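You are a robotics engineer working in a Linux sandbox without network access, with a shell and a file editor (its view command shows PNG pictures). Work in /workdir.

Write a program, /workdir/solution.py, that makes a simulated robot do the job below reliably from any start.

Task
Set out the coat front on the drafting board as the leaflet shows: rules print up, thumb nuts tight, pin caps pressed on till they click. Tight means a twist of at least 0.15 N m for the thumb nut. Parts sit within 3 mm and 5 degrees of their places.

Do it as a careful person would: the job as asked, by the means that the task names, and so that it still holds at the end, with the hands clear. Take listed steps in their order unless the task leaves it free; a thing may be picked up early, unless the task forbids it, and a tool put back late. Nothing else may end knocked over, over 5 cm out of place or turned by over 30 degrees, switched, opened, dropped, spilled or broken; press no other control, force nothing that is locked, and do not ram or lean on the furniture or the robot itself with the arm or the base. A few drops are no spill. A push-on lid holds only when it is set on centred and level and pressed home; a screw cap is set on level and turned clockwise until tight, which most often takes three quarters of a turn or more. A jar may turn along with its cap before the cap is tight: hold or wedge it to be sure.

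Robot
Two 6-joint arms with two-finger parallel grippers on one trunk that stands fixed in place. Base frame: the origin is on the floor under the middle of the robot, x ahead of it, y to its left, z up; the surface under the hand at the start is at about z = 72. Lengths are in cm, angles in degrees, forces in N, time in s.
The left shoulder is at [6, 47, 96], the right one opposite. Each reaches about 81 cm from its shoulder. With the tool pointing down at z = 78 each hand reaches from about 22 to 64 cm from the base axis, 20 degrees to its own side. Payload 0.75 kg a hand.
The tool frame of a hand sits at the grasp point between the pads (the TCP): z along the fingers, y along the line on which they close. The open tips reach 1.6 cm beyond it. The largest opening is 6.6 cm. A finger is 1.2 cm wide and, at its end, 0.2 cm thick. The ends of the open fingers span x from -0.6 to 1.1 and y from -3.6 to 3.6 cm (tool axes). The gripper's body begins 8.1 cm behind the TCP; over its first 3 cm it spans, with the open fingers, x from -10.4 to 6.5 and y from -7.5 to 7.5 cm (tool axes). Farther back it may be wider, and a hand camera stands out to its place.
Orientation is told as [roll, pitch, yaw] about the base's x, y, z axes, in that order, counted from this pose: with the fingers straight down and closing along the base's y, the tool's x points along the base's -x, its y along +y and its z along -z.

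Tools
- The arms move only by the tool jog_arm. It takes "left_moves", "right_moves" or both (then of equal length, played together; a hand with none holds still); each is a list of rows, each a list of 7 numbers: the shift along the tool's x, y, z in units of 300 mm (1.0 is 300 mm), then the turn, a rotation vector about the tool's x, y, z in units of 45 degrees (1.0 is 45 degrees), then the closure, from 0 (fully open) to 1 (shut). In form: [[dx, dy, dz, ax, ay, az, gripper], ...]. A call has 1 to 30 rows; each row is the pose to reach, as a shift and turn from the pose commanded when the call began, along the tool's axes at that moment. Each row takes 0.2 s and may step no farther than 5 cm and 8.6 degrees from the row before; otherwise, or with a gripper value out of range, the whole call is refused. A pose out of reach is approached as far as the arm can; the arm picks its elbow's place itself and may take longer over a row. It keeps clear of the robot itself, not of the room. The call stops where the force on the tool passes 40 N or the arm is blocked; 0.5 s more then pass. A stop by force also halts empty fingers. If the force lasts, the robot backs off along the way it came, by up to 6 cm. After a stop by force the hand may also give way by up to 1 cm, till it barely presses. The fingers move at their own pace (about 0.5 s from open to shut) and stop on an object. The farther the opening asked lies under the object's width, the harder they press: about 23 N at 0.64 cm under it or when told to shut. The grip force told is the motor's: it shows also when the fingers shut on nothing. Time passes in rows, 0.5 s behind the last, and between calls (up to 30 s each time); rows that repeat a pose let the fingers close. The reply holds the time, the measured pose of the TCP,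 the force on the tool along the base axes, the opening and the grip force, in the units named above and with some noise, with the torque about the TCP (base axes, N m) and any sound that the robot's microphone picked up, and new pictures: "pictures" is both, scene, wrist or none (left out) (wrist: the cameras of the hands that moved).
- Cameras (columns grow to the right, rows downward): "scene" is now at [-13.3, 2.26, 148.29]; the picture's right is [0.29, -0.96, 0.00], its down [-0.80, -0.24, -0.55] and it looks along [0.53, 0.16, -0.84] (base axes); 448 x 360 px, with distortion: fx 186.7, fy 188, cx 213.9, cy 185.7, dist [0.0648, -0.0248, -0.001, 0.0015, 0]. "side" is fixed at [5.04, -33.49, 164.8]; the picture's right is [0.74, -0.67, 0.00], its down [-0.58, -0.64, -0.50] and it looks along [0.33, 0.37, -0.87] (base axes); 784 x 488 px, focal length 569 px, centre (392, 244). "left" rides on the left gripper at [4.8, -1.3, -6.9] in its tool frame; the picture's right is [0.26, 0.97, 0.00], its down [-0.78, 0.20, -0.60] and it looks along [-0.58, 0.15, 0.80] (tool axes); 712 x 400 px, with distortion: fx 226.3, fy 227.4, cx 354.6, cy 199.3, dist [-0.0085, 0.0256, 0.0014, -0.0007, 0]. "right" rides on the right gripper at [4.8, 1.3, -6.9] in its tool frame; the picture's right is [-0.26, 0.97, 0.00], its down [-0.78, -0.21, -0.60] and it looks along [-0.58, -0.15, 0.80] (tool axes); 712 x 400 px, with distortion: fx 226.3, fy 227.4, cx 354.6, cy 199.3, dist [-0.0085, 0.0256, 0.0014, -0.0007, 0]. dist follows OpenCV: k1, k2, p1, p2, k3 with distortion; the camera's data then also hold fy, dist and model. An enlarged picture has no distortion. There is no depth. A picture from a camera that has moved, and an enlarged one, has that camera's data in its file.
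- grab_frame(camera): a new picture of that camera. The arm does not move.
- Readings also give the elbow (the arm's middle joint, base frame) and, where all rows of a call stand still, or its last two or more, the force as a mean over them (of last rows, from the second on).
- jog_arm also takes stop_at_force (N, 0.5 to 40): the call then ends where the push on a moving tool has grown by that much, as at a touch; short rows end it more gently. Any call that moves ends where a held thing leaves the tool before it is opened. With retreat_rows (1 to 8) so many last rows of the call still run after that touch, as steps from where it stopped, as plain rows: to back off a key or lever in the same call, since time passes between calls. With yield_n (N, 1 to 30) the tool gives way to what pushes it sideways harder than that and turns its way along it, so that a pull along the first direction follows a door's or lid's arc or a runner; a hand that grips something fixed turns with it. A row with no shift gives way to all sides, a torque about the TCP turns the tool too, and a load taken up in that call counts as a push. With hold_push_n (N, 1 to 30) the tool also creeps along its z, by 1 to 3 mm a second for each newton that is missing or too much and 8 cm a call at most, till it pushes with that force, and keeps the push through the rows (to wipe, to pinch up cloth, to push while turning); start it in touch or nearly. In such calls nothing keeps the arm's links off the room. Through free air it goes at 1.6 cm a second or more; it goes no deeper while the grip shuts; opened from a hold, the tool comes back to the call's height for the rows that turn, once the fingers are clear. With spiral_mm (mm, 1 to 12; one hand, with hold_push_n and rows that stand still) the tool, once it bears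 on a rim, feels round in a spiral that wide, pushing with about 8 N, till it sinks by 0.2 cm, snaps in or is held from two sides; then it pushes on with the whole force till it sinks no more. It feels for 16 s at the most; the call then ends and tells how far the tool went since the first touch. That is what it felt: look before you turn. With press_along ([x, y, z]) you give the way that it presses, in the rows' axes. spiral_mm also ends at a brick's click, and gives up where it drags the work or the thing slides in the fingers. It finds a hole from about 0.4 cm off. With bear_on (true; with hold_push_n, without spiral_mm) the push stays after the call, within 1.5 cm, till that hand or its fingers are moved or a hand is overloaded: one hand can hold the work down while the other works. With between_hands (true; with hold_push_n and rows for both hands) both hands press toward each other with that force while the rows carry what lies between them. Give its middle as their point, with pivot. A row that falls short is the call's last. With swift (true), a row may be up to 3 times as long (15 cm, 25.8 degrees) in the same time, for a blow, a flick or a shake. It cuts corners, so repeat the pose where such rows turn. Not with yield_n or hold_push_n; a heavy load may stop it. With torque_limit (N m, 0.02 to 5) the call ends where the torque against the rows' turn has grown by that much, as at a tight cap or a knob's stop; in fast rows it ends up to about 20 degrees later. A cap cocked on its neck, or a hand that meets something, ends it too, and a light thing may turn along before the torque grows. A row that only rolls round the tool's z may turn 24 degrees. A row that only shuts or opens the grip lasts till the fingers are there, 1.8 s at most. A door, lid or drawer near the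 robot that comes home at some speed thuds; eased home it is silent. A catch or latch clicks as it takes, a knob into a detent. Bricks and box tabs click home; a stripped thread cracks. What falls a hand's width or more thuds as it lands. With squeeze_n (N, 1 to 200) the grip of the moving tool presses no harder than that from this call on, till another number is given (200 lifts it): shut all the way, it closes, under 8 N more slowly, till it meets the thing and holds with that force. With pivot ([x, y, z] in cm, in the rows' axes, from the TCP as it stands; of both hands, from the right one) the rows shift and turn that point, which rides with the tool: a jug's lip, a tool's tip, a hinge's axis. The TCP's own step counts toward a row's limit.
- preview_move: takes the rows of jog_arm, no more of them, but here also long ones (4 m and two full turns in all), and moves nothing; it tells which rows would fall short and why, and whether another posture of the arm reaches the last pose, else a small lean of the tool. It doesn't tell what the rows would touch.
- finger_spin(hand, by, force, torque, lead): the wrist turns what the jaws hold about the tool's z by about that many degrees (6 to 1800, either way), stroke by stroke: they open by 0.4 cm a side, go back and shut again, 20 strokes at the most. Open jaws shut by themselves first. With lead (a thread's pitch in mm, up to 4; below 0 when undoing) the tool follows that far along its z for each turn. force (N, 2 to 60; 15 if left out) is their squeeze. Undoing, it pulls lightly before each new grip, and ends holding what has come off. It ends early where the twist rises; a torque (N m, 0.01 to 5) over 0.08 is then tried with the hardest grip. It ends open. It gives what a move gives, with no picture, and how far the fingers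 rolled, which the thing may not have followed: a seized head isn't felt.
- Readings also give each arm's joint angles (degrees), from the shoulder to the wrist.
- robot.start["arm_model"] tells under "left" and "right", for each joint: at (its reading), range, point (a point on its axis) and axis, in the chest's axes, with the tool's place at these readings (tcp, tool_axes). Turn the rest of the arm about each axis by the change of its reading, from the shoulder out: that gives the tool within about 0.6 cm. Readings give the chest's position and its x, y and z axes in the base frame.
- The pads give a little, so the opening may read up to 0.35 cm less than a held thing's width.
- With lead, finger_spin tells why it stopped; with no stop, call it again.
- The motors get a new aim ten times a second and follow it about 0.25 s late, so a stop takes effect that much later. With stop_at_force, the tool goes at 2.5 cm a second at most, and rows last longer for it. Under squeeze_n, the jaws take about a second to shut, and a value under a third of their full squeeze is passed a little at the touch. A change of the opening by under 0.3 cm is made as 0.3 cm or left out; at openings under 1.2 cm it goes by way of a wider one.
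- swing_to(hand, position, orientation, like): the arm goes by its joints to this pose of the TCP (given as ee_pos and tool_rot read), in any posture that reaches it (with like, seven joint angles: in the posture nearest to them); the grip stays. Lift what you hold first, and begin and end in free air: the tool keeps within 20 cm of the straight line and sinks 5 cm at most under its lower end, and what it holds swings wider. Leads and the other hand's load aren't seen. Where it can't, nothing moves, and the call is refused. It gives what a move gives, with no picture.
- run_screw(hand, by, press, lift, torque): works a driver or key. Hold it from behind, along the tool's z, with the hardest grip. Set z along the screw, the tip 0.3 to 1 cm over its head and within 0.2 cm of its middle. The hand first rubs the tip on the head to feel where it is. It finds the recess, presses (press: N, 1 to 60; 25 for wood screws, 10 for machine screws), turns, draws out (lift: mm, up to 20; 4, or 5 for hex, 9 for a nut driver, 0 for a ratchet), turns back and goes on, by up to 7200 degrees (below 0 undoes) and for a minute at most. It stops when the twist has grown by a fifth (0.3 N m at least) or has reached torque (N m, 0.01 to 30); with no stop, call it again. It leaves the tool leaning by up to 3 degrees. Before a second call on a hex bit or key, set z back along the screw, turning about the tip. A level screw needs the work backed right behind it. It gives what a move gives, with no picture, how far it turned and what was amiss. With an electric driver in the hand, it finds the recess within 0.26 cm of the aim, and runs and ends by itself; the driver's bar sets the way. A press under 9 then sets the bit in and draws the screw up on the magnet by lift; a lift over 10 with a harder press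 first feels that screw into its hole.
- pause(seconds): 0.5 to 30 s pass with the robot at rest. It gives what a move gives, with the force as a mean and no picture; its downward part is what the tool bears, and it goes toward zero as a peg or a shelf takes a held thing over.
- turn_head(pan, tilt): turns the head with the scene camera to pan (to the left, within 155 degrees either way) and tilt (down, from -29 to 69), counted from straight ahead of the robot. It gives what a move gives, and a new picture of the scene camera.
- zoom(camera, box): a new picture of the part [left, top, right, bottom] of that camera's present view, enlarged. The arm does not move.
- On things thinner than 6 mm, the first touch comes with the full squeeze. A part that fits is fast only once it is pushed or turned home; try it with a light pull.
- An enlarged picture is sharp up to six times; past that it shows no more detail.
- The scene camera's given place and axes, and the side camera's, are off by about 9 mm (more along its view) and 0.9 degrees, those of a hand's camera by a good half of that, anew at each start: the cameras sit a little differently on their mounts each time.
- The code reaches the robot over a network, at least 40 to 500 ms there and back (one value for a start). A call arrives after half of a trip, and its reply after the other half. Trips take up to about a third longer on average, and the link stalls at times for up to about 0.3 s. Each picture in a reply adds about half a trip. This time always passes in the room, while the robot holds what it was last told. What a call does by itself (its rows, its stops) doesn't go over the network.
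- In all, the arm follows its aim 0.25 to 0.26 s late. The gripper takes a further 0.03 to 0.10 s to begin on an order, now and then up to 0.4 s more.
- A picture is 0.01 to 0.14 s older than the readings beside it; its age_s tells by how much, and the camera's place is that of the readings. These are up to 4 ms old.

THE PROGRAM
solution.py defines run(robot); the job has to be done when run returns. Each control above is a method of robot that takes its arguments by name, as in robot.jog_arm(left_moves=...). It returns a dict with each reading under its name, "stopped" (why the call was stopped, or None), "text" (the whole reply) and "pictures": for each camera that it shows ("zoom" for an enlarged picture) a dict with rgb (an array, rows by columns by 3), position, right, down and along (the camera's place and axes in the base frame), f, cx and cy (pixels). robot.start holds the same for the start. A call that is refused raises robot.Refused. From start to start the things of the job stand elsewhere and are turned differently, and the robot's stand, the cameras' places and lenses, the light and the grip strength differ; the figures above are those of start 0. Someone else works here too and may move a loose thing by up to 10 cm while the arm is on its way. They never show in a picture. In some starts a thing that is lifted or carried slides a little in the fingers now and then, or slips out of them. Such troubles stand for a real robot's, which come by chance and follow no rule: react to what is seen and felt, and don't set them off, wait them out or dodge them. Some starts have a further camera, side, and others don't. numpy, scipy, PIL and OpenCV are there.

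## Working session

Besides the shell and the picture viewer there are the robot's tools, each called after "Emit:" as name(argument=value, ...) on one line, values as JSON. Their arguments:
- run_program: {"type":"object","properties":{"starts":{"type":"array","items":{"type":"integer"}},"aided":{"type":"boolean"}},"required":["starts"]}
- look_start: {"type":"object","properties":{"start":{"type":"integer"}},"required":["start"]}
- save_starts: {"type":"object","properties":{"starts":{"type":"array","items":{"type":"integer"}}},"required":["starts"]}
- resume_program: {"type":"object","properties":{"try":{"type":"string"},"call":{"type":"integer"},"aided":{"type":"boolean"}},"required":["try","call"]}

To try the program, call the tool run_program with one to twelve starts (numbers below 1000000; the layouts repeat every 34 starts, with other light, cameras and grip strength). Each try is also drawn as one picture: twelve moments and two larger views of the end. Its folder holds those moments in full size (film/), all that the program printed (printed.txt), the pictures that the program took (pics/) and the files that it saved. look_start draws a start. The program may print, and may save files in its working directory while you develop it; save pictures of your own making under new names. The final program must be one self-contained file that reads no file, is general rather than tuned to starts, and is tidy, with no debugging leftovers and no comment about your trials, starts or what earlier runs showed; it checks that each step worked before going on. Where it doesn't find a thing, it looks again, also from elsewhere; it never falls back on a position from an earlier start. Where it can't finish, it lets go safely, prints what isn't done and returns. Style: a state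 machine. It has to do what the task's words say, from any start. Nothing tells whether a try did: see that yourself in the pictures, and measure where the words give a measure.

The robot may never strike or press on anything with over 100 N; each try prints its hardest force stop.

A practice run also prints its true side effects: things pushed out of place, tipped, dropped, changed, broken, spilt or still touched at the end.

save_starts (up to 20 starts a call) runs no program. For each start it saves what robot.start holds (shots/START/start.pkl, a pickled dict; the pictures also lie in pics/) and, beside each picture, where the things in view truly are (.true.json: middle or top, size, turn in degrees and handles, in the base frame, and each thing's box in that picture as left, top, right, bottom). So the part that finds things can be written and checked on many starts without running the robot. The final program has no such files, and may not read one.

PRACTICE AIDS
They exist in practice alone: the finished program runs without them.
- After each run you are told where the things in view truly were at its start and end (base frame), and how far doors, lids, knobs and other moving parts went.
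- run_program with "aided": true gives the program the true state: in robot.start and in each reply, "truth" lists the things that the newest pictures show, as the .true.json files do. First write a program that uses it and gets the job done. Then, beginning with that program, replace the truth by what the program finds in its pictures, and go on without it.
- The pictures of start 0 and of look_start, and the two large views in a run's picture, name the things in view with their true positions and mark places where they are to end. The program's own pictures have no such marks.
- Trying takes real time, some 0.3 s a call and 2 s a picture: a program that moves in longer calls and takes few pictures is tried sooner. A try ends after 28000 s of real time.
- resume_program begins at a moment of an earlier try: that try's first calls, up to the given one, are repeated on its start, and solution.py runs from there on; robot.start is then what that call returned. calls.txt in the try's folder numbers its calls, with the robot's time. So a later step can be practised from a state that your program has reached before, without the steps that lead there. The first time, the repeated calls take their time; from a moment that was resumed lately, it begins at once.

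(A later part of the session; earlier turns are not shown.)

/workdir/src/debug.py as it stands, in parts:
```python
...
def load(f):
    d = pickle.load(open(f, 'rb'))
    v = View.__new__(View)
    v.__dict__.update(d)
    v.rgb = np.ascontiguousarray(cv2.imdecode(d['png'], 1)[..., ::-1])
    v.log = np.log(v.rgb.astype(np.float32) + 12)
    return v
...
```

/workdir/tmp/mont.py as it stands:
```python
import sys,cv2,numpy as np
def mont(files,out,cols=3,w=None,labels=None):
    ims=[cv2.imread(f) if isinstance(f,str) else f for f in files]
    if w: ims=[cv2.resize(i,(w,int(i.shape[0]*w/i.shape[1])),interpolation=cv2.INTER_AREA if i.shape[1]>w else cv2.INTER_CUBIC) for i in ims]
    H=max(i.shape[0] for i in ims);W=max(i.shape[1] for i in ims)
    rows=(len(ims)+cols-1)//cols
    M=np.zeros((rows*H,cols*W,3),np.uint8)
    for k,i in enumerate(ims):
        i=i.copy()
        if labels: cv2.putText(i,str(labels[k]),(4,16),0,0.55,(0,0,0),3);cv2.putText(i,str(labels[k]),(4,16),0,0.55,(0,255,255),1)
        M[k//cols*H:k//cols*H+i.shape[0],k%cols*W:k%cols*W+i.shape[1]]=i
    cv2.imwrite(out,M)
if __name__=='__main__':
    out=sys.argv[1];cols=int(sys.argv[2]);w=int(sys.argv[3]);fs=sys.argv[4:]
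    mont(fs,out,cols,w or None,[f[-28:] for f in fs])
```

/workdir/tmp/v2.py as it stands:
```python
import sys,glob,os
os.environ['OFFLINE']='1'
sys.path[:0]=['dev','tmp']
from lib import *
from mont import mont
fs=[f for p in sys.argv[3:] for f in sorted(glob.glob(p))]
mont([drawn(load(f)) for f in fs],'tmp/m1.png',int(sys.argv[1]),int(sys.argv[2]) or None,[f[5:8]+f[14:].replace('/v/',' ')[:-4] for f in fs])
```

View /workdir/runs/031_start0/film.png

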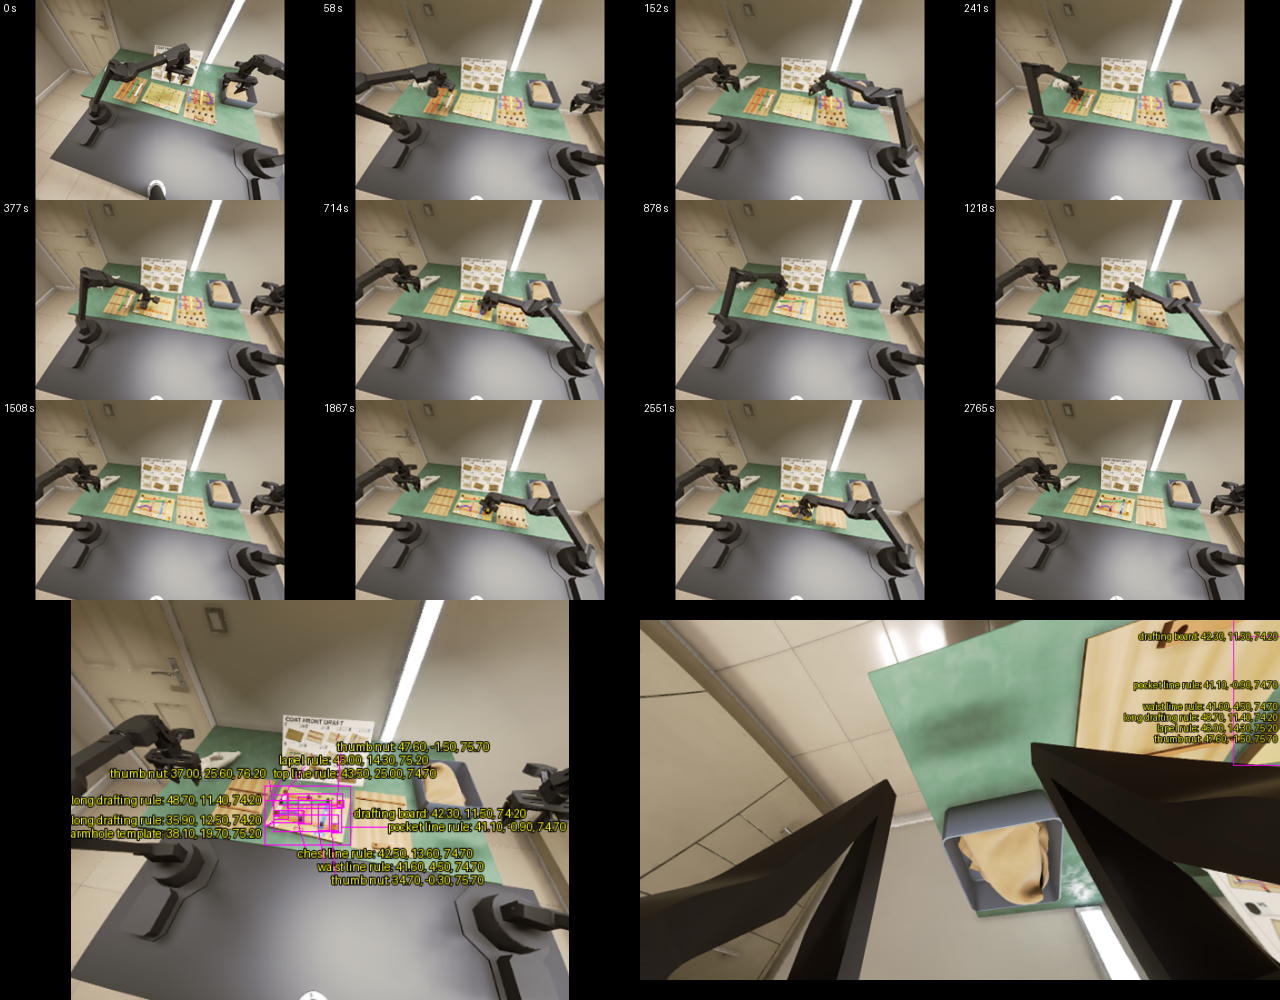

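```bash
cd /workdir && grep -A22 "checkpoint call 1525" runs/031_start0/out.txt | cut -c1-150; awk '/^#15(2[5-9]|3[0-9]) /{print substr($0,1,120); p=1; next} /^#/{p=0} p&&/^(time|right_ee_pos|right_contact|right_opening|right_tool_rot)/{printf "  %s", $0; if ($1=="right_opening:") print ""}' runs/031_start0/text.txt | sed 's/right_//g' | cut -c1-150; ls runs/031_start0/v | tail -48 | head -14 | tr '\n' ' '; ls runs/031_start0/pics/*right.png | sort -t/ -k4 -n | tail -50 | head -22 | xargs -n1 basename | tr '\n' ' '
```

```text
== checkpoint call 1525 t 2528.0 CHOOSE 17 pin cap
== LOCATE call 1525 t 2528.0
305 button peg examine 0.85 -> 0.80 [ 28.73 -18.44  73.37] lean 6
306 button peg locate 0.80 1.00 [ 28.76 -18.6   71.64] [ 1.76 -3.68 -2.19 -5.88 -2.03 -5.64]
plan right transfer [-10.5  10.    0. ] tilts [0, 0] hold [0.33 0.   3.35] sweep 0 [3.43 0.06 0.01 3.37]
== checkpoint call 1527 t 2531.5 PICK 17 button peg
307 button peg refit 0.93 1.00 [ 0.08  1.83  3.33  0.29 -0.77 12.86]
  down [ 1.47  1.43  3.98  0.44 -0.31  0.08] [ 1.   1.2 15.8]
  shut [ 1.97  1.36  3.74  0.32 -0.66  0.07] [-1.2 -2.9 13.3] 1.46 23.3
== CARRY call 1539 t 2546.7
308 button peg refit 0.72 0.88 [ 2.33 -3.54 -3.03 -1.41 -2.57  4.1 ]
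   board 131 119 [-0.6  -0.08 -0.12 -0.15  0.31  0.21]
== SET_DOWN call 1541 t 2551.3
    z 0.40 [2.18 1.9  2.87] off 2.89 [ -8.2 -13.    2. ] 
    z 0.40 [ 0.7   0.88 -0.74] off 1.12 [ 9.6 16.6 -4.8] 
    z 0.40 [0.35 0.65 0.47] off 0.74 [ 2.   5.1 -5.2] 
    z 0.10 [1.01 1.04 2.55] off 1.45 [-3.9 -8.1  3.7] 
    z 0.10 [-0.46 -0.85 -0.1 ] off 0.96 [2.4 3.7 2.9] 
    z -0.15 [-0.29 -0.37  0.68] off 0.47 [2.7 5.6 6.5] 
== LOCATE call 1550 t 2560.1
309 button peg examine 0.88 -> 0.93 [32.46  1.34 75.4 ] lean 0
310 button peg locate 0.93 1.00 [32.55  1.26 73.91] [   0.02   -1.04   -0.88    0.3    -0.17 -101.83]
plan left final [-2.5 -9.8 -1.2] tilts [10, 10] hold [0.11 0.   3.39] sweep 0 [0.37 0.13 0.23 0.  ]
#1525 zoom {'camera': 'right', 'box': [292, 85, 413, 153]}
#1526 jog_arm {'moves': (13, [-0.5162, -0.5828, -0.0977, 0.0702, 0.0016, -0.3676, 0.0]), 'pictures': 'wrist'}
  time: 2531.5  ee_pos: [28.3, -18.69, 80.95]  tool_rot: [0.1, 8.3, -44.3]  contact_force: [4.3, 7.1, -3.9]  opening: 6.6
#1527 zoom {'camera': 'right', 'box': [290, 87, 424, 162]}
#1528 jog_arm {'moves': (16, [0.0403, 0.0212, 0.1249, 0.1664, -0.1739, -1.8863, 0.4697]), 'pictures': 'wrist'}
  time: 2536.6  ee_pos: [27.75, -17.3, 77.8]  tool_rot: [-1.6, -0.4, 39.9]  contact_force: [-2.9, -5.5, 2.5]  opening: 3.51
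#1529 zoom {'camera': 'right', 'box': [269, 98, 442, 195]}
#1530 jog_arm {'moves': (3, [0.0204, 0.0021, 0.0841, -0.0002, 0.0146, -0.0055, 0.5606])}
  time: 2538.1  ee_pos: [27.49, -17.33, 75.62]  tool_rot: [-1.7, -0.2, 40.9]  contact_force: [1.5, 1.1, 3.0]  opening: 2.91
#1531 jog_arm {'moves': (1, [-0.0429, -0.0022, -0.0422, -0.0161, -0.0536, 0.0375, 0.5606])}
  time: 2539.1  ee_pos: [27.63, -17.09, 75.78]  tool_rot: [-1.4, -1.0, 39.8]  contact_force: [-0.4, 1.2, -4.8]  opening: 2.91
#1532 jog_arm {'moves': (1, [0.0209, -0.0062, 0.0329, 0.0093, 0.0393, -0.0203, 0.5606])}
  time: 2539.8  ee_pos: [27.67, -17.22, 75.56]  tool_rot: [-1.3, -0.6, 40.1]  contact_force: [-3.2, -2.8, 4.1]  opening: 2.91
#1533 jog_arm {'moves': (1, [-0.0153, 0.0146, -0.0347, -0.0054, -0.0341, 0.0008, 0.5606])}
  time: 2540.6  ee_pos: [27.7, -17.18, 75.69]  tool_rot: [-1.3, -0.5, 40.2]  contact_force: [0.0, -1.3, -4.9]  opening: 2.91
#1534 jog_arm {'moves': (2, [0.0376, -0.0076, 0.0562, 0.0115, 0.0436, -0.001, 0.5606])}
  time: 2541.6  ee_pos: [27.82, -17.05, 75.6]  tool_rot: [-1.2, -1.2, 40.2]  contact_force: [1.2, -0.2, 16.6]  opening: 2.91
#1535 jog_arm {'moves': (2, [-0.0001, -0.0, -0.0, 0.0001, -0.0001, -0.0002, 0.5606])}
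  time: 2542.6  ee_pos: [27.82, -17.04, 75.6]  tool_rot: [-1.2, -1.2, 40.2]  contact_force: [1.2, 0.3, 15.6]  opening: 2.91
#1536 jog_arm {'moves': (2, [0.0005, -0.0002, 0.0002, 0.0002, 0.0004, -0.0002, 0.5606])}
  time: 2543.6  ee_pos: [27.82, -17.04, 75.6]  tool_rot: [-1.2, -1.2, 40.2]  contact_force: [1.0, 1.2, 15.8]  opening: 2.91
#1537 jog_arm {'moves': (1, [0.0, -0.0, 0.0, 0.0, -0.0, 0.0, 0.5606])}
  time: 2544.3  ee_pos: [27.82, -17.04, 75.6]  tool_rot: [-1.2, -1.3, 40.2]  contact_force: [-0.5, -0.6, 15.9]  opening: 2.91
#1538 jog_arm {'moves': (2, [0.0, 0.0, 0.0, 0.0, 0.0, 0.0, 1.0])}
  time: 2545.5  ee_pos: [27.87, -17.04, 75.58]  tool_rot: [-1.5, -1.4, 40.2]  contact_force: [-1.2, -2.9, 13.3]  opening: 1.46
#1539 jog_arm {'moves': (3, [-0.0456, 0.0038, -0.1393, -0.0084, -0.0636, -0.0084, 1.0])}
  time: 2546.7  ee_pos: [27.96, -16.93, 78.13]  tool_rot: [-1.5, -1.7, 40.6]  contact_force: [0.0, -1.3, -5.5]  opening: 1.46
0320_search.pkl 0321_search.pkl 0322_search.pkl 0323_search.pkl 0324_search.pkl 0325_search.pkl 0326_search.pkl 0327_search.pkl 0328_search.pkl 0329_search.pkl 0330_search.pkl 0331_examine.pkl 0332_search.pkl 0333_search.pkl 1289_right.png 1299_right.png 1304_right.png 1312_right.png 1336_right.png 1338_right.png 1348_right.png 1360_right.png 1364_right.png 1484_right.png 1486_right.png 1493_right.png 1497_right.png 1506_right.png 1511_right.png 1517_right.png 1522_right.png 1530_right.png 1550_right.png 1552_right.png 1562_right.png 1565_right.png 
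```

```bash
cd /workdir && ls runs/031_start0/pics/*right.png | sort -t/ -k4 -n | tail -29 | head -8 | xargs -n1 basename | tr '\n' ' '; grep -c "" runs/031_start0/calls.txt; sed -n '1526,1530p' runs/031_start0/calls.txt; python3 tmp/mont.py tmp/m1.png 2 712 $(ls runs/031_start0/pics/*right.png | sort -t/ -k4 -n | tail -30 | head -6)
```

```text
1565_right.png 1579_right.png 1583_right.png 1594_right.png 1596_right.png 1598_right.png 1610_right.png 1619_right.png 1647
1526 2531.5 s jog_arm
1527 2531.7 s zoom
1528 2536.6 s jog_arm
1529 2536.8 s zoom
1530 2538.1 s jog_arm
```

View /workdir/tmp/m1.png

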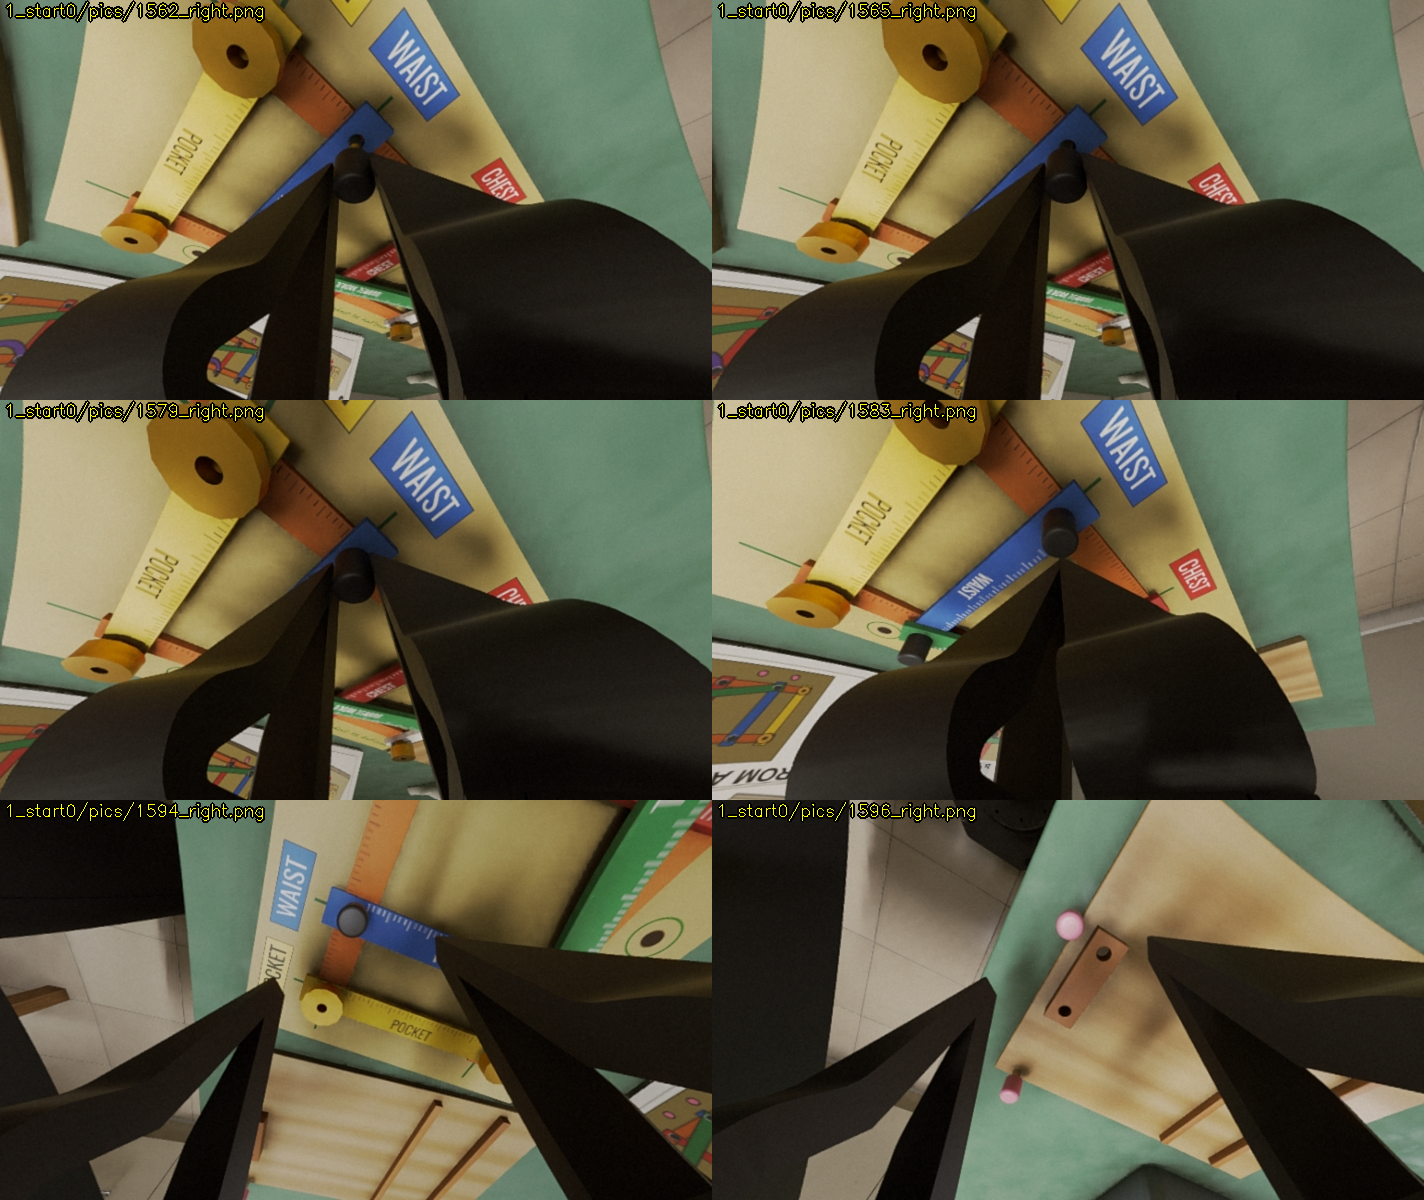

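```bash
cd /workdir && grep -B14 -A12 "FAILED in CHECK long" runs/031_start0/out.txt | grep -v "    z" | cut -c1-150; echo; grep -E "peg" runs/031_start3/out.txt | grep -v checkpoint | cut -c1-130 | tail -34; grep -B2 "FAILED in LOCATE" runs/031_start{0,7}/out.txt | grep locate | cut -c1-150
```

```text
68 long rule refit 0.84 0.40 [-0.36 -0.11 -0.54 -0.36  0.01 -0.2 ]
   board 46 46 [-0.08 -0.01  0.15 -0.08  0.05  0.06]
  INSERT long rule 2 True off 0.04 height 0.39 of 1.80 [0.39 0.35 0.29 0.22]
== CHECK call 190 t 337.7
69 long rule refit 0.95 1.00 [ 0.01  1.32  3.76 -1.78  0.16  0.35]
CHECK long rule 0.95 [ 0.82  1.31  7.81  0.48  1.31  6.12 -0.09  1.32  3.26 -0.79  1.32 -0.3 ]
!! FAILED in CHECK long rule
== checkpoint call 192 t 343.1 SEARCH 1 long rule
70 search [37.02 12.02 74.  ] ['long rule']
  scan long rule 0.98 0.75 [36.99 12.17 74.92]
== checkpoint call 193 t 347.2 CHOOSE 1 long rule
== LOCATE call 193 t 347.2
71 long rule locate 0.98 1.00 [37.03 12.14 74.37] [ 0.35 -0.13 -3.03 -1.89  0.16 -0.12]
plan left final [0.5 6.5 0. ] tilts [0, 0] hold [5.1  0.   1.55] sweep 0 [1.33 0.63 0.69 0.  ]
== checkpoint call 194 t 351.7 PICK 1 long rule
72 long rule refit 0.97 0.85 [-0.15  0.83  1.42 -1.42  0.12  0.03]
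  down [ 0.56 -0.71  0.07 -0.02  0.16 -0.28] [ 2.2 -0.9  3.3]
  shut [ 0.14 -0.27 -1.31 -0.05 -0.14  0.01] [ 3.6 -1.6  2.5] 1.9 23.2
!! MISHAP stopped in row 3 (left hand): the held thing left the tool; the commanded pose is now the measured one

1 search [45.96 42.05 74.  ] ['long rule', 'chest rule', 'top rule', 'pocket rule', 'waist rule', 'lapel rule', 'armhole template'
7 search [45.96 54.05 74.  ] ['long rule', 'chest rule', 'pocket rule', 'waist rule', 'armhole template', 'thumb nut', 'pin cap', 
18 search [45.96 -7.95 74.  ] ['chest rule', 'pocket rule', 'waist rule', 'armhole template', 'thumb nut', 'pin cap', 'button peg'
27 button peg examine 0.90 -> 0.87 [28.32 -7.23 74.23] lean 1
  scan button peg 0.87 1.00 [28.15 -7.14 74.02]
28 search [ 45.96 -19.95  74.  ] ['armhole template', 'thumb nut', 'pin cap', 'button peg']
40 search [ 45.96 -31.95  74.  ] ['thumb nut', 'pin cap', 'button peg']
51 button peg examine 0.83 -> 0.95 [ 31.22 -33.53  73.85] lean 179
  scan button peg 0.95 1.00 [ 30.73 -33.44  72.89]
52 button peg examine 0.55 -> 0.30 [ 51.18 -12.59  75.4 ] lean 94
  scan button peg 0.30 1.00 [ 51.18 -12.38  75.45]
265 button peg examine 0.85 -> 0.86 [28.2  -7.11 73.44] lean 0
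266 button peg locate 0.86 1.00 [28.14 -7.21 71.92] [-0.1  -0.77  0.06 -0.4   0.05 14.9 ]
267 button peg refit 0.94 1.00 [-0.18 -0.2   0.93  0.03 -0.14 10.01]
268 button peg refit 0.88 0.78 [-0.49  0.18  0.78 -0.1  -0.48  5.45]
269 button peg refit 0.91 0.81 [ 0.39  0.03  0.28 -0.24 -0.06  0.98]
270 button peg refit 0.91 0.78 [-0.36 -0.16 -0.01 -0.05 -0.09 -0.72]
  INSERT button peg 0 True off 0.06 height -0.03 of 1.20 [-0.03]
271 button peg refit 0.91 1.00 [  0.57  -0.13   0.16  -0.14  -0.39 -11.53]
CHECK button peg 0.91 [ 0.57 -0.13  0.16]
272 button peg examine 0.93 -> 0.86 [ 30.61 -33.59  73.18] lean 0
273 button peg locate 0.86 1.00 [ 30.56 -33.61  71.34] [ -1.62  -1.78 -36.51 179.09 -15.15   0.29]
274 button peg refit 0.85 1.00 [ 0.15 -0.01 -0.3  -0.25 -0.34 -4.67]
275 button peg refit 0.75 0.88 [ 0.82 -0.1   0.95  0.16  1.01  0.46]
276 button peg examine 0.94 -> 0.94 [34.53  2.99 75.56] lean 0
277 button peg locate 0.94 1.00 [34.48  2.99 73.2 ] [-1.61 -0.27 -7.98  0.04  0.3  -7.06]
278 button peg refit 0.88 1.00 [-0.01  0.04 -0.55  0.13 -0.66 -3.1 ]
279 button peg refit 0.58 1.00 [-0.34  0.01  0.51 -1.03 -0.27  2.18]
280 button peg refit 0.58 1.00 [-0.08  0.02 -0.63  0.6   0.5   0.38]
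281 button peg refit 0.73 1.00 [-0.15 -0.05  0.46 -0.23  0.01  2.22]
  INSERT button peg 0 True off 0.03 height 0.23 of 1.20 [0.23]
282 button peg refit 0.80 1.00 [-0.28  0.41  2.71 -0.03 -0.19 -1.4 ]
CHECK button peg 0.80 [-0.28  0.41  2.71]
runs/031_start0/out.txt-103 pocket rule locate 0.25 0.97 [ 52.25 -21.37  72.73] [-1.12 -5.89 -0.52 -0.04  0.16  0.61]
runs/031_start0/out.txt-317 button peg locate 0.03 1.00 [ 31.16 -31.82  72.72] [-1.33  4.82 -0.01  0.1   0.69 -3.45]
runs/031_start7/out.txt-102 chest rule locate 0.34 1.00 [50.59 -5.45 72.72] [-2.44  5.94  2.06 -0.05  0.32  0.5 ]
runs/031_start7/out.txt-195 thumb nut locate 0.36 1.00 [38.07 -5.53 72.87] [-0.13  0.37  0.61  0.26  0.25  0.09]
runs/031_start7/out.txt-231 thumb nut locate 0.28 1.00 [29.92  9.08 74.03] [  0.35   1.6    0.31  -0.34  -0.53 -29.51]
```

```bash
cd /workdir && grep -A62 "checkpoint call 1425" runs/031_start0/out.txt | cut -c1-110 | grep -v board; grep -h "INSERT .* off" runs/031_start*/out.txt | awk '{k=$2" "$3; a=$4; n[k]++; if (a==0) f[k]++; if (a==3) l[k]++} END {for (k in n) print k, "first", f[k], "all", n[k], "fourth", l[k]+0}'
```

```text
== checkpoint call 1425 t 2413.6 INSERT 15 pin cap
291 pin cap refit 0.81 1.00 [ 0.67  0.4   0.53  0.53 -0.38 -3.39]
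    z 1.00 [0.76 2.06 6.  ] off 2.19 [ -8.5 -16.8   2.5] 
    z 1.00 [-1.03  1.66  3.12] off 1.95 [1.5 3.9 2.7] 
    z 1.00 [-0.24  0.34  0.92] off 0.42 [-2.5 -3.9  2.9] 
    z 0.70 [-0.34  1.05  2.56] off 1.10 [ -7.3 -17.9   4.1] 
    z 0.40 [-0.3   1.46  3.88] off 1.49 [-11.1 -22.1   5.9] 
    z 0.10 [1.26 2.79 6.25] off 3.06 [-5.9 -8.   6.2] 
292 pin cap refit 0.88 1.00 [-0.62 -1.58 -0.06 -7.52  3.28 -1.76]
  INSERT pin cap 0 True off 0.05 height 0.44 of 0.80 [0.44]
293 pin cap refit 0.86 1.00 [-0.33 -0.32  0.07 -1.09 -0.03 -0.03]
    z 1.00 [ 0.72  0.79 -0.01] off 1.06 [ 7.5 16.  -4.9] 
    z 1.00 [-0.83 -0.84 -1.91] off 1.19 [ 3.3  9.5 -6. ] 
    z 1.00 [ 0.57 -0.14  0.32] off 0.58 [ 2.   1.6 -5.5] 
    z 0.70 [3.23 2.77 6.08] off 4.25 [ 0.8 -2.2  3.2] 
294 pin cap refit 0.86 1.00 [ 0.11 -0.12 -0.05  0.02  0.11  1.96]
  INSERT pin cap 1 True off 0.02 height 1.15 of 0.80 [1.15]
295 pin cap refit 0.82 0.95 [-0.47  0.46  0.04  0.31  0.26  0.59]
    z 1.00 [-0.14  0.88  0.77] off 0.89 [-0.1  1.6  2.3] 
    z 1.00 [ 0.48 -0.23 -0.07] off 0.53 [ 3.1  3.  -5.3] 
    z 0.70 [ 0.03 -0.82  0.63] off 0.82 [2.1 4.  2.6] 
    z 0.40 [-0.15 -0.28  1.21] off 0.32 [ -8.3 -15.2   3.7] 
    z 0.10 [-0.55 -0.22  0.4 ] off 0.60 [ -7.4 -14.7   2.8] 
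    z -0.20 [-0.17  0.58  3.24] off 0.60 [-5.  -4.9  7.8] 
296 pin cap refit 0.86 1.00 [ 0.29 -0.16  0.26 -0.46 -0.28 -6.23]
  INSERT pin cap 2 True off 0.01 height 0.14 of 0.80 [0.14]
== checkpoint call 1463 t 2445.7 PRESS 15 pin cap
  press left tilt 0 [ 0.22 -0.55  0.99 -0.1   0.08  0.1 ] [-4.   3.7  7.9]
   push 10 [ 0.2  -0.25 -0.42 -0.17  0.15  0.3 ] [-3.9  2.2 13.9] True
== CHECK call 1473 t 2463.2
297 pin cap refit 0.93 1.00 [-0.39 -0.02  1.11 -0.06 -0.14 -2.31]
CHECK pin cap 0.93 [-0.39 -0.02  1.11]
== checkpoint call 1476 t 2465.8 CHOOSE 16 pin cap
== LOCATE call 1476 t 2465.8
298 pin cap examine 0.94 -> 0.94 [ 35.97 -30.78  73.69] lean 0
299 pin cap locate 0.94 1.00 [ 35.97 -30.79  72.76] [-0.53 -1.06  0.8  -0.05  0.01  1.72]
plan right final [-7.1  6.5  1. ] tilts [5, 5] hold [0.22 0.   2.12] sweep 0 [0.95 0.22 0.73 0.  ]
== checkpoint call 1481 t 2474.6 PICK 16 pin cap
300 pin cap refit 0.93 1.00 [ 0.29  0.31  0.03 -0.09 -0.27 -1.02]
  down [-0.15 -0.53 -0.38  0.02 -0.04  0.1 ] [-4.8 -1.7  3.7]
  shut [-0.08 -0.9  -0.58 -0.22  0.19 -0.47] [-7.1 -2.3  4.5] 1.48 23.7
== CARRY call 1491 t 2487.9
301 pin cap refit 0.89 0.85 [ 0.16 -0.5   0.77 -0.33  0.26  1.23]
== checkpoint call 1493 t 2494.5 INSERT 16 pin cap
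302 pin cap refit 0.90 0.85 [ 0.04  0.39  0.05  0.28 -0.26  1.74]
    z 1.00 [0.49 1.45 3.45] off 1.53 [-5.1 -9.8  2.1] 
    z 1.00 [-0.85  0.13 -0.72] off 0.86 [1.9 5.3 2.7] 
    z 1.00 [ 1.56 -0.3   1.61] off 1.58 [ -9.1 -16.5   0.7] 
    z 1.00 [2.37 1.09 2.71] off 2.61 [ -8.8 -18.    2.5] 
    z 1.00 [ 1.03 -0.89 -2.38] off 1.36 [3.6 6.7 1.7] 
    z 1.00 [-0.1  -1.17 -2.48] off 1.17 [11.5 20.6 -4.7] 
    z 1.00 [-1.66  0.17 -0.62] off 1.67 [11.  19.3 -4.4] 
    z 1.00 [-0.35  1.66  2.28] off 1.69 [-5.7 -9.7  2.3] 
    z 1.00 [ 0.25 -0.24  1.06] off 0.35 [ -9.9 -17.9   2.7] 
    z 0.70 [0.19 1.04 0.74] off 1.06 [-10.7 -18.    2.5] 
pocket rule first 6 all 6 fourth 0
button peg first 5 all 5 fourth 0
long rule first 13 all 17 fourth 0
lapel rule first 6 all 8 fourth 0
waist rule first 6 all 7 fourth 0
top rule first 6 all 7 fourth 0
pin cap first 16 all 23 fourth 1
thumb nut first 18 all 23 fourth 0
armhole template first 6 all 7 fourth 0
chest rule first 6 all 7 fourth 0
```

```bash
cd /workdir && cat > tmp/mv5.py <<'EOF'
import pickle,glob,numpy as np
np.set_printoptions(precision=3,suppress=True,linewidth=170)
D=np.pi/180
rows={j:[] for j in range(6)}
for f in glob.glob('runs/031_*/moves.pkl'):
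    M=pickle.load(open(f,'rb'))
    for a,b in zip(M,M[1:]):
        if a[0]!=b[0] or not(a[7] and b[7]) or np.abs(a[3]-b[1]).max()>0.03*D: continue
        name,before,goal,q,cmd,terms,moved,free,t,F,x=b
        if np.abs(goal-before).max()>3*D: continue
        for j in range(6):
            if moved[j] and a[6][j]:
                s,s0=terms[j,2],a[5][j,2]
                rows[j].append((s==s0,(goal-before)[j]*s/D,(q-goal)[j]*s/D,(a[3]-a[2])[j]*s0/D,((cmd-q)-(a[4]-a[3]))[j]*s/D,x[j,2]/D,(a[3]-a[1])[j]*s0/D,s))
for j in range(6):
    R=np.array(rows[j],float)
    for same in (1,0):
        r=R[R[:,0]==same]
        mad=lambda v:1.48*np.median(np.abs(v-np.median(v)))
        print(j,'same' if same else 'rev ',len(r),'want %.2f'%np.median(r[:,1]),'over: med %.3f mad %.3f sd %.3f'%(np.median(r[:,2]),mad(r[:,2]),r[:,2].std()),'| dlead-2f: med %.3f mad %.3f'%(np.median(r[:,4]-2*r[:,5]*(1-same)),mad(r[:,4]-2*r[:,5]*(1-same))),'stuck %.2f'%np.mean(r[:,1]+r[:,2]<0.02),'f %.2f'%np.median(r[:,5]))
R=np.array(rows[1],float)
for same in (1,0):
  for lo,hi in ((0,.06),(.06,.12),(.12,.25),(.25,.5),(.5,3)):
    r=R[(R[:,0]==same)&(R[:,1]>lo)&(R[:,1]<=hi)]
    print(same,lo,hi,len(r),np.percentile(r[:,2],[5,25,50,75,95]))
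EOF
python3 tmp/mv5.py
```

```text
0 same 282 want 0.09 over: med -0.007 mad 0.074 sd 0.087 | dlead-2f: med -0.043 mad 0.072 stuck 0.16 f 0.30
0 rev  200 want 0.10 over: med -0.027 mad 0.099 sd 0.100 | dlead-2f: med -0.028 mad 0.094 stuck 0.29 f 0.30
1 same 587 want 0.18 over: med -0.042 mad 0.150 sd 0.168 | dlead-2f: med -0.042 mad 0.133 stuck 0.17 f 0.69
1 rev  290 want 0.14 over: med -0.065 mad 0.129 sd 0.160 | dlead-2f: med -0.008 mad 0.113 stuck 0.34 f 0.70
2 same 409 want 0.22 over: med -0.028 mad 0.219 sd 0.275 | dlead-2f: med -0.072 mad 0.211 stuck 0.15 f 0.40
2 rev  449 want 0.26 over: med 0.002 mad 0.255 sd 0.312 | dlead-2f: med -0.151 mad 0.279 stuck 0.16 f 0.41
3 same 324 want 0.13 over: med 0.039 mad 0.160 sd 0.172 | dlead-2f: med -0.120 mad 0.172 stuck 0.15 f 0.11
3 rev  307 want 0.14 over: med 0.006 mad 0.140 sd 0.156 | dlead-2f: med -0.093 mad 0.164 stuck 0.21 f 0.10
4 same 455 want 0.27 over: med 0.010 mad 0.236 sd 0.265 | dlead-2f: med -0.114 mad 0.267 stuck 0.16 f 0.08
4 rev  439 want 0.23 over: med 0.028 mad 0.270 sd 0.292 | dlead-2f: med -0.163 mad 0.283 stuck 0.16 f 0.08
5 same 386 want 0.18 over: med 0.064 mad 0.202 sd 0.220 | dlead-2f: med -0.163 mad 0.207 stuck 0.11 f 0.30
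5 rev  405 want 0.20 over: med -0.000 mad 0.198 sd 0.206 | dlead-2f: med -0.091 mad 0.196 stuck 0.16 f 0.29
1 0 0.06 79 [-0.118 -0.045  0.025  0.11   0.231]
1 0.06 0.12 123 [-0.145 -0.077 -0.004  0.063  0.233]
1 0.12 0.25 169 [-0.215 -0.118 -0.048  0.062  0.227]
1 0.25 0.5 104 [-0.343 -0.221 -0.128  0.05   0.296]
1 0.5 3 112 [-0.434 -0.22  -0.062  0.101  0.268]
0 0 0.06 41 [-0.1   -0.078 -0.039  0.005  0.106]
0 0.06 0.12 74 [-0.177 -0.099 -0.036  0.018  0.193]
0 0.12 0.25 104 [-0.227 -0.166 -0.098  0.034  0.262]
0 0.25 0.5 57 [-0.402 -0.275 -0.065  0.074  0.287]
0 0.5 3 14 [-0.435 -0.315 -0.144 -0.034  0.177]
```

```bash
cd /workdir && grep -E "pocket rule" runs/031_start0/out.txt | grep -E "scan|locate" | cut -c1-120; grep -E "chest rule" runs/031_start7/out.txt | grep -E "scan|locate" | cut -c1-120;  python3 tmp/v2.py 2 700 "runs/031_start0/v/0103*" "runs/031_start7/v/0102*" "runs/031_start7/v/0195*" "runs/031_start0/v/0069*"
```

```text
  scan pocket rule 0.34 0.98 [56.11 18.03 72.47]
  scan pocket rule 0.43 0.89 [55.98 20.45 72.93]
  scan pocket rule 0.37 1.00 [46.69 27.91 73.29]
  scan pocket rule 0.42 1.00 [41.94 28.71 73.69]
  scan pocket rule 0.30 0.93 [ 45.38 -21.41  73.45]
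  scan pocket rule 0.97 0.93 [ 52.36 -20.78  73.03]
103 pocket rule locate 0.25 0.97 [ 52.25 -21.37  72.73] [-1.12 -5.89 -0.52 -0.04  0.16  0.61]
  scan pocket rule 0.98 1.00 [ 52.16 -21.69  73.73]
105 pocket rule locate 0.98 1.00 [ 52.13 -21.68  73.5 ] [-0.13  0.13  0.15  0.    0.04  0.06]
  scan chest rule 0.91 1.00 [50.83 -6.04 72.76]
  scan chest rule 0.35 1.00 [50.3  -4.27 73.66]
102 chest rule locate 0.34 1.00 [50.59 -5.45 72.72] [-2.44  5.94  2.06 -0.05  0.32  0.5 ]
  scan chest rule 0.89 1.00 [50.3 -5.3 73.8]
124 chest rule locate 0.90 1.00 [50.27 -5.28 73.58] [-0.15  0.22  0.33 -0.01 -1.37  0.09]
127 chest rule locate 0.95 1.00 [37.41 10.43 73.97] [ 0.05  1.   -0.31  0.05 -0.02  0.33]
```

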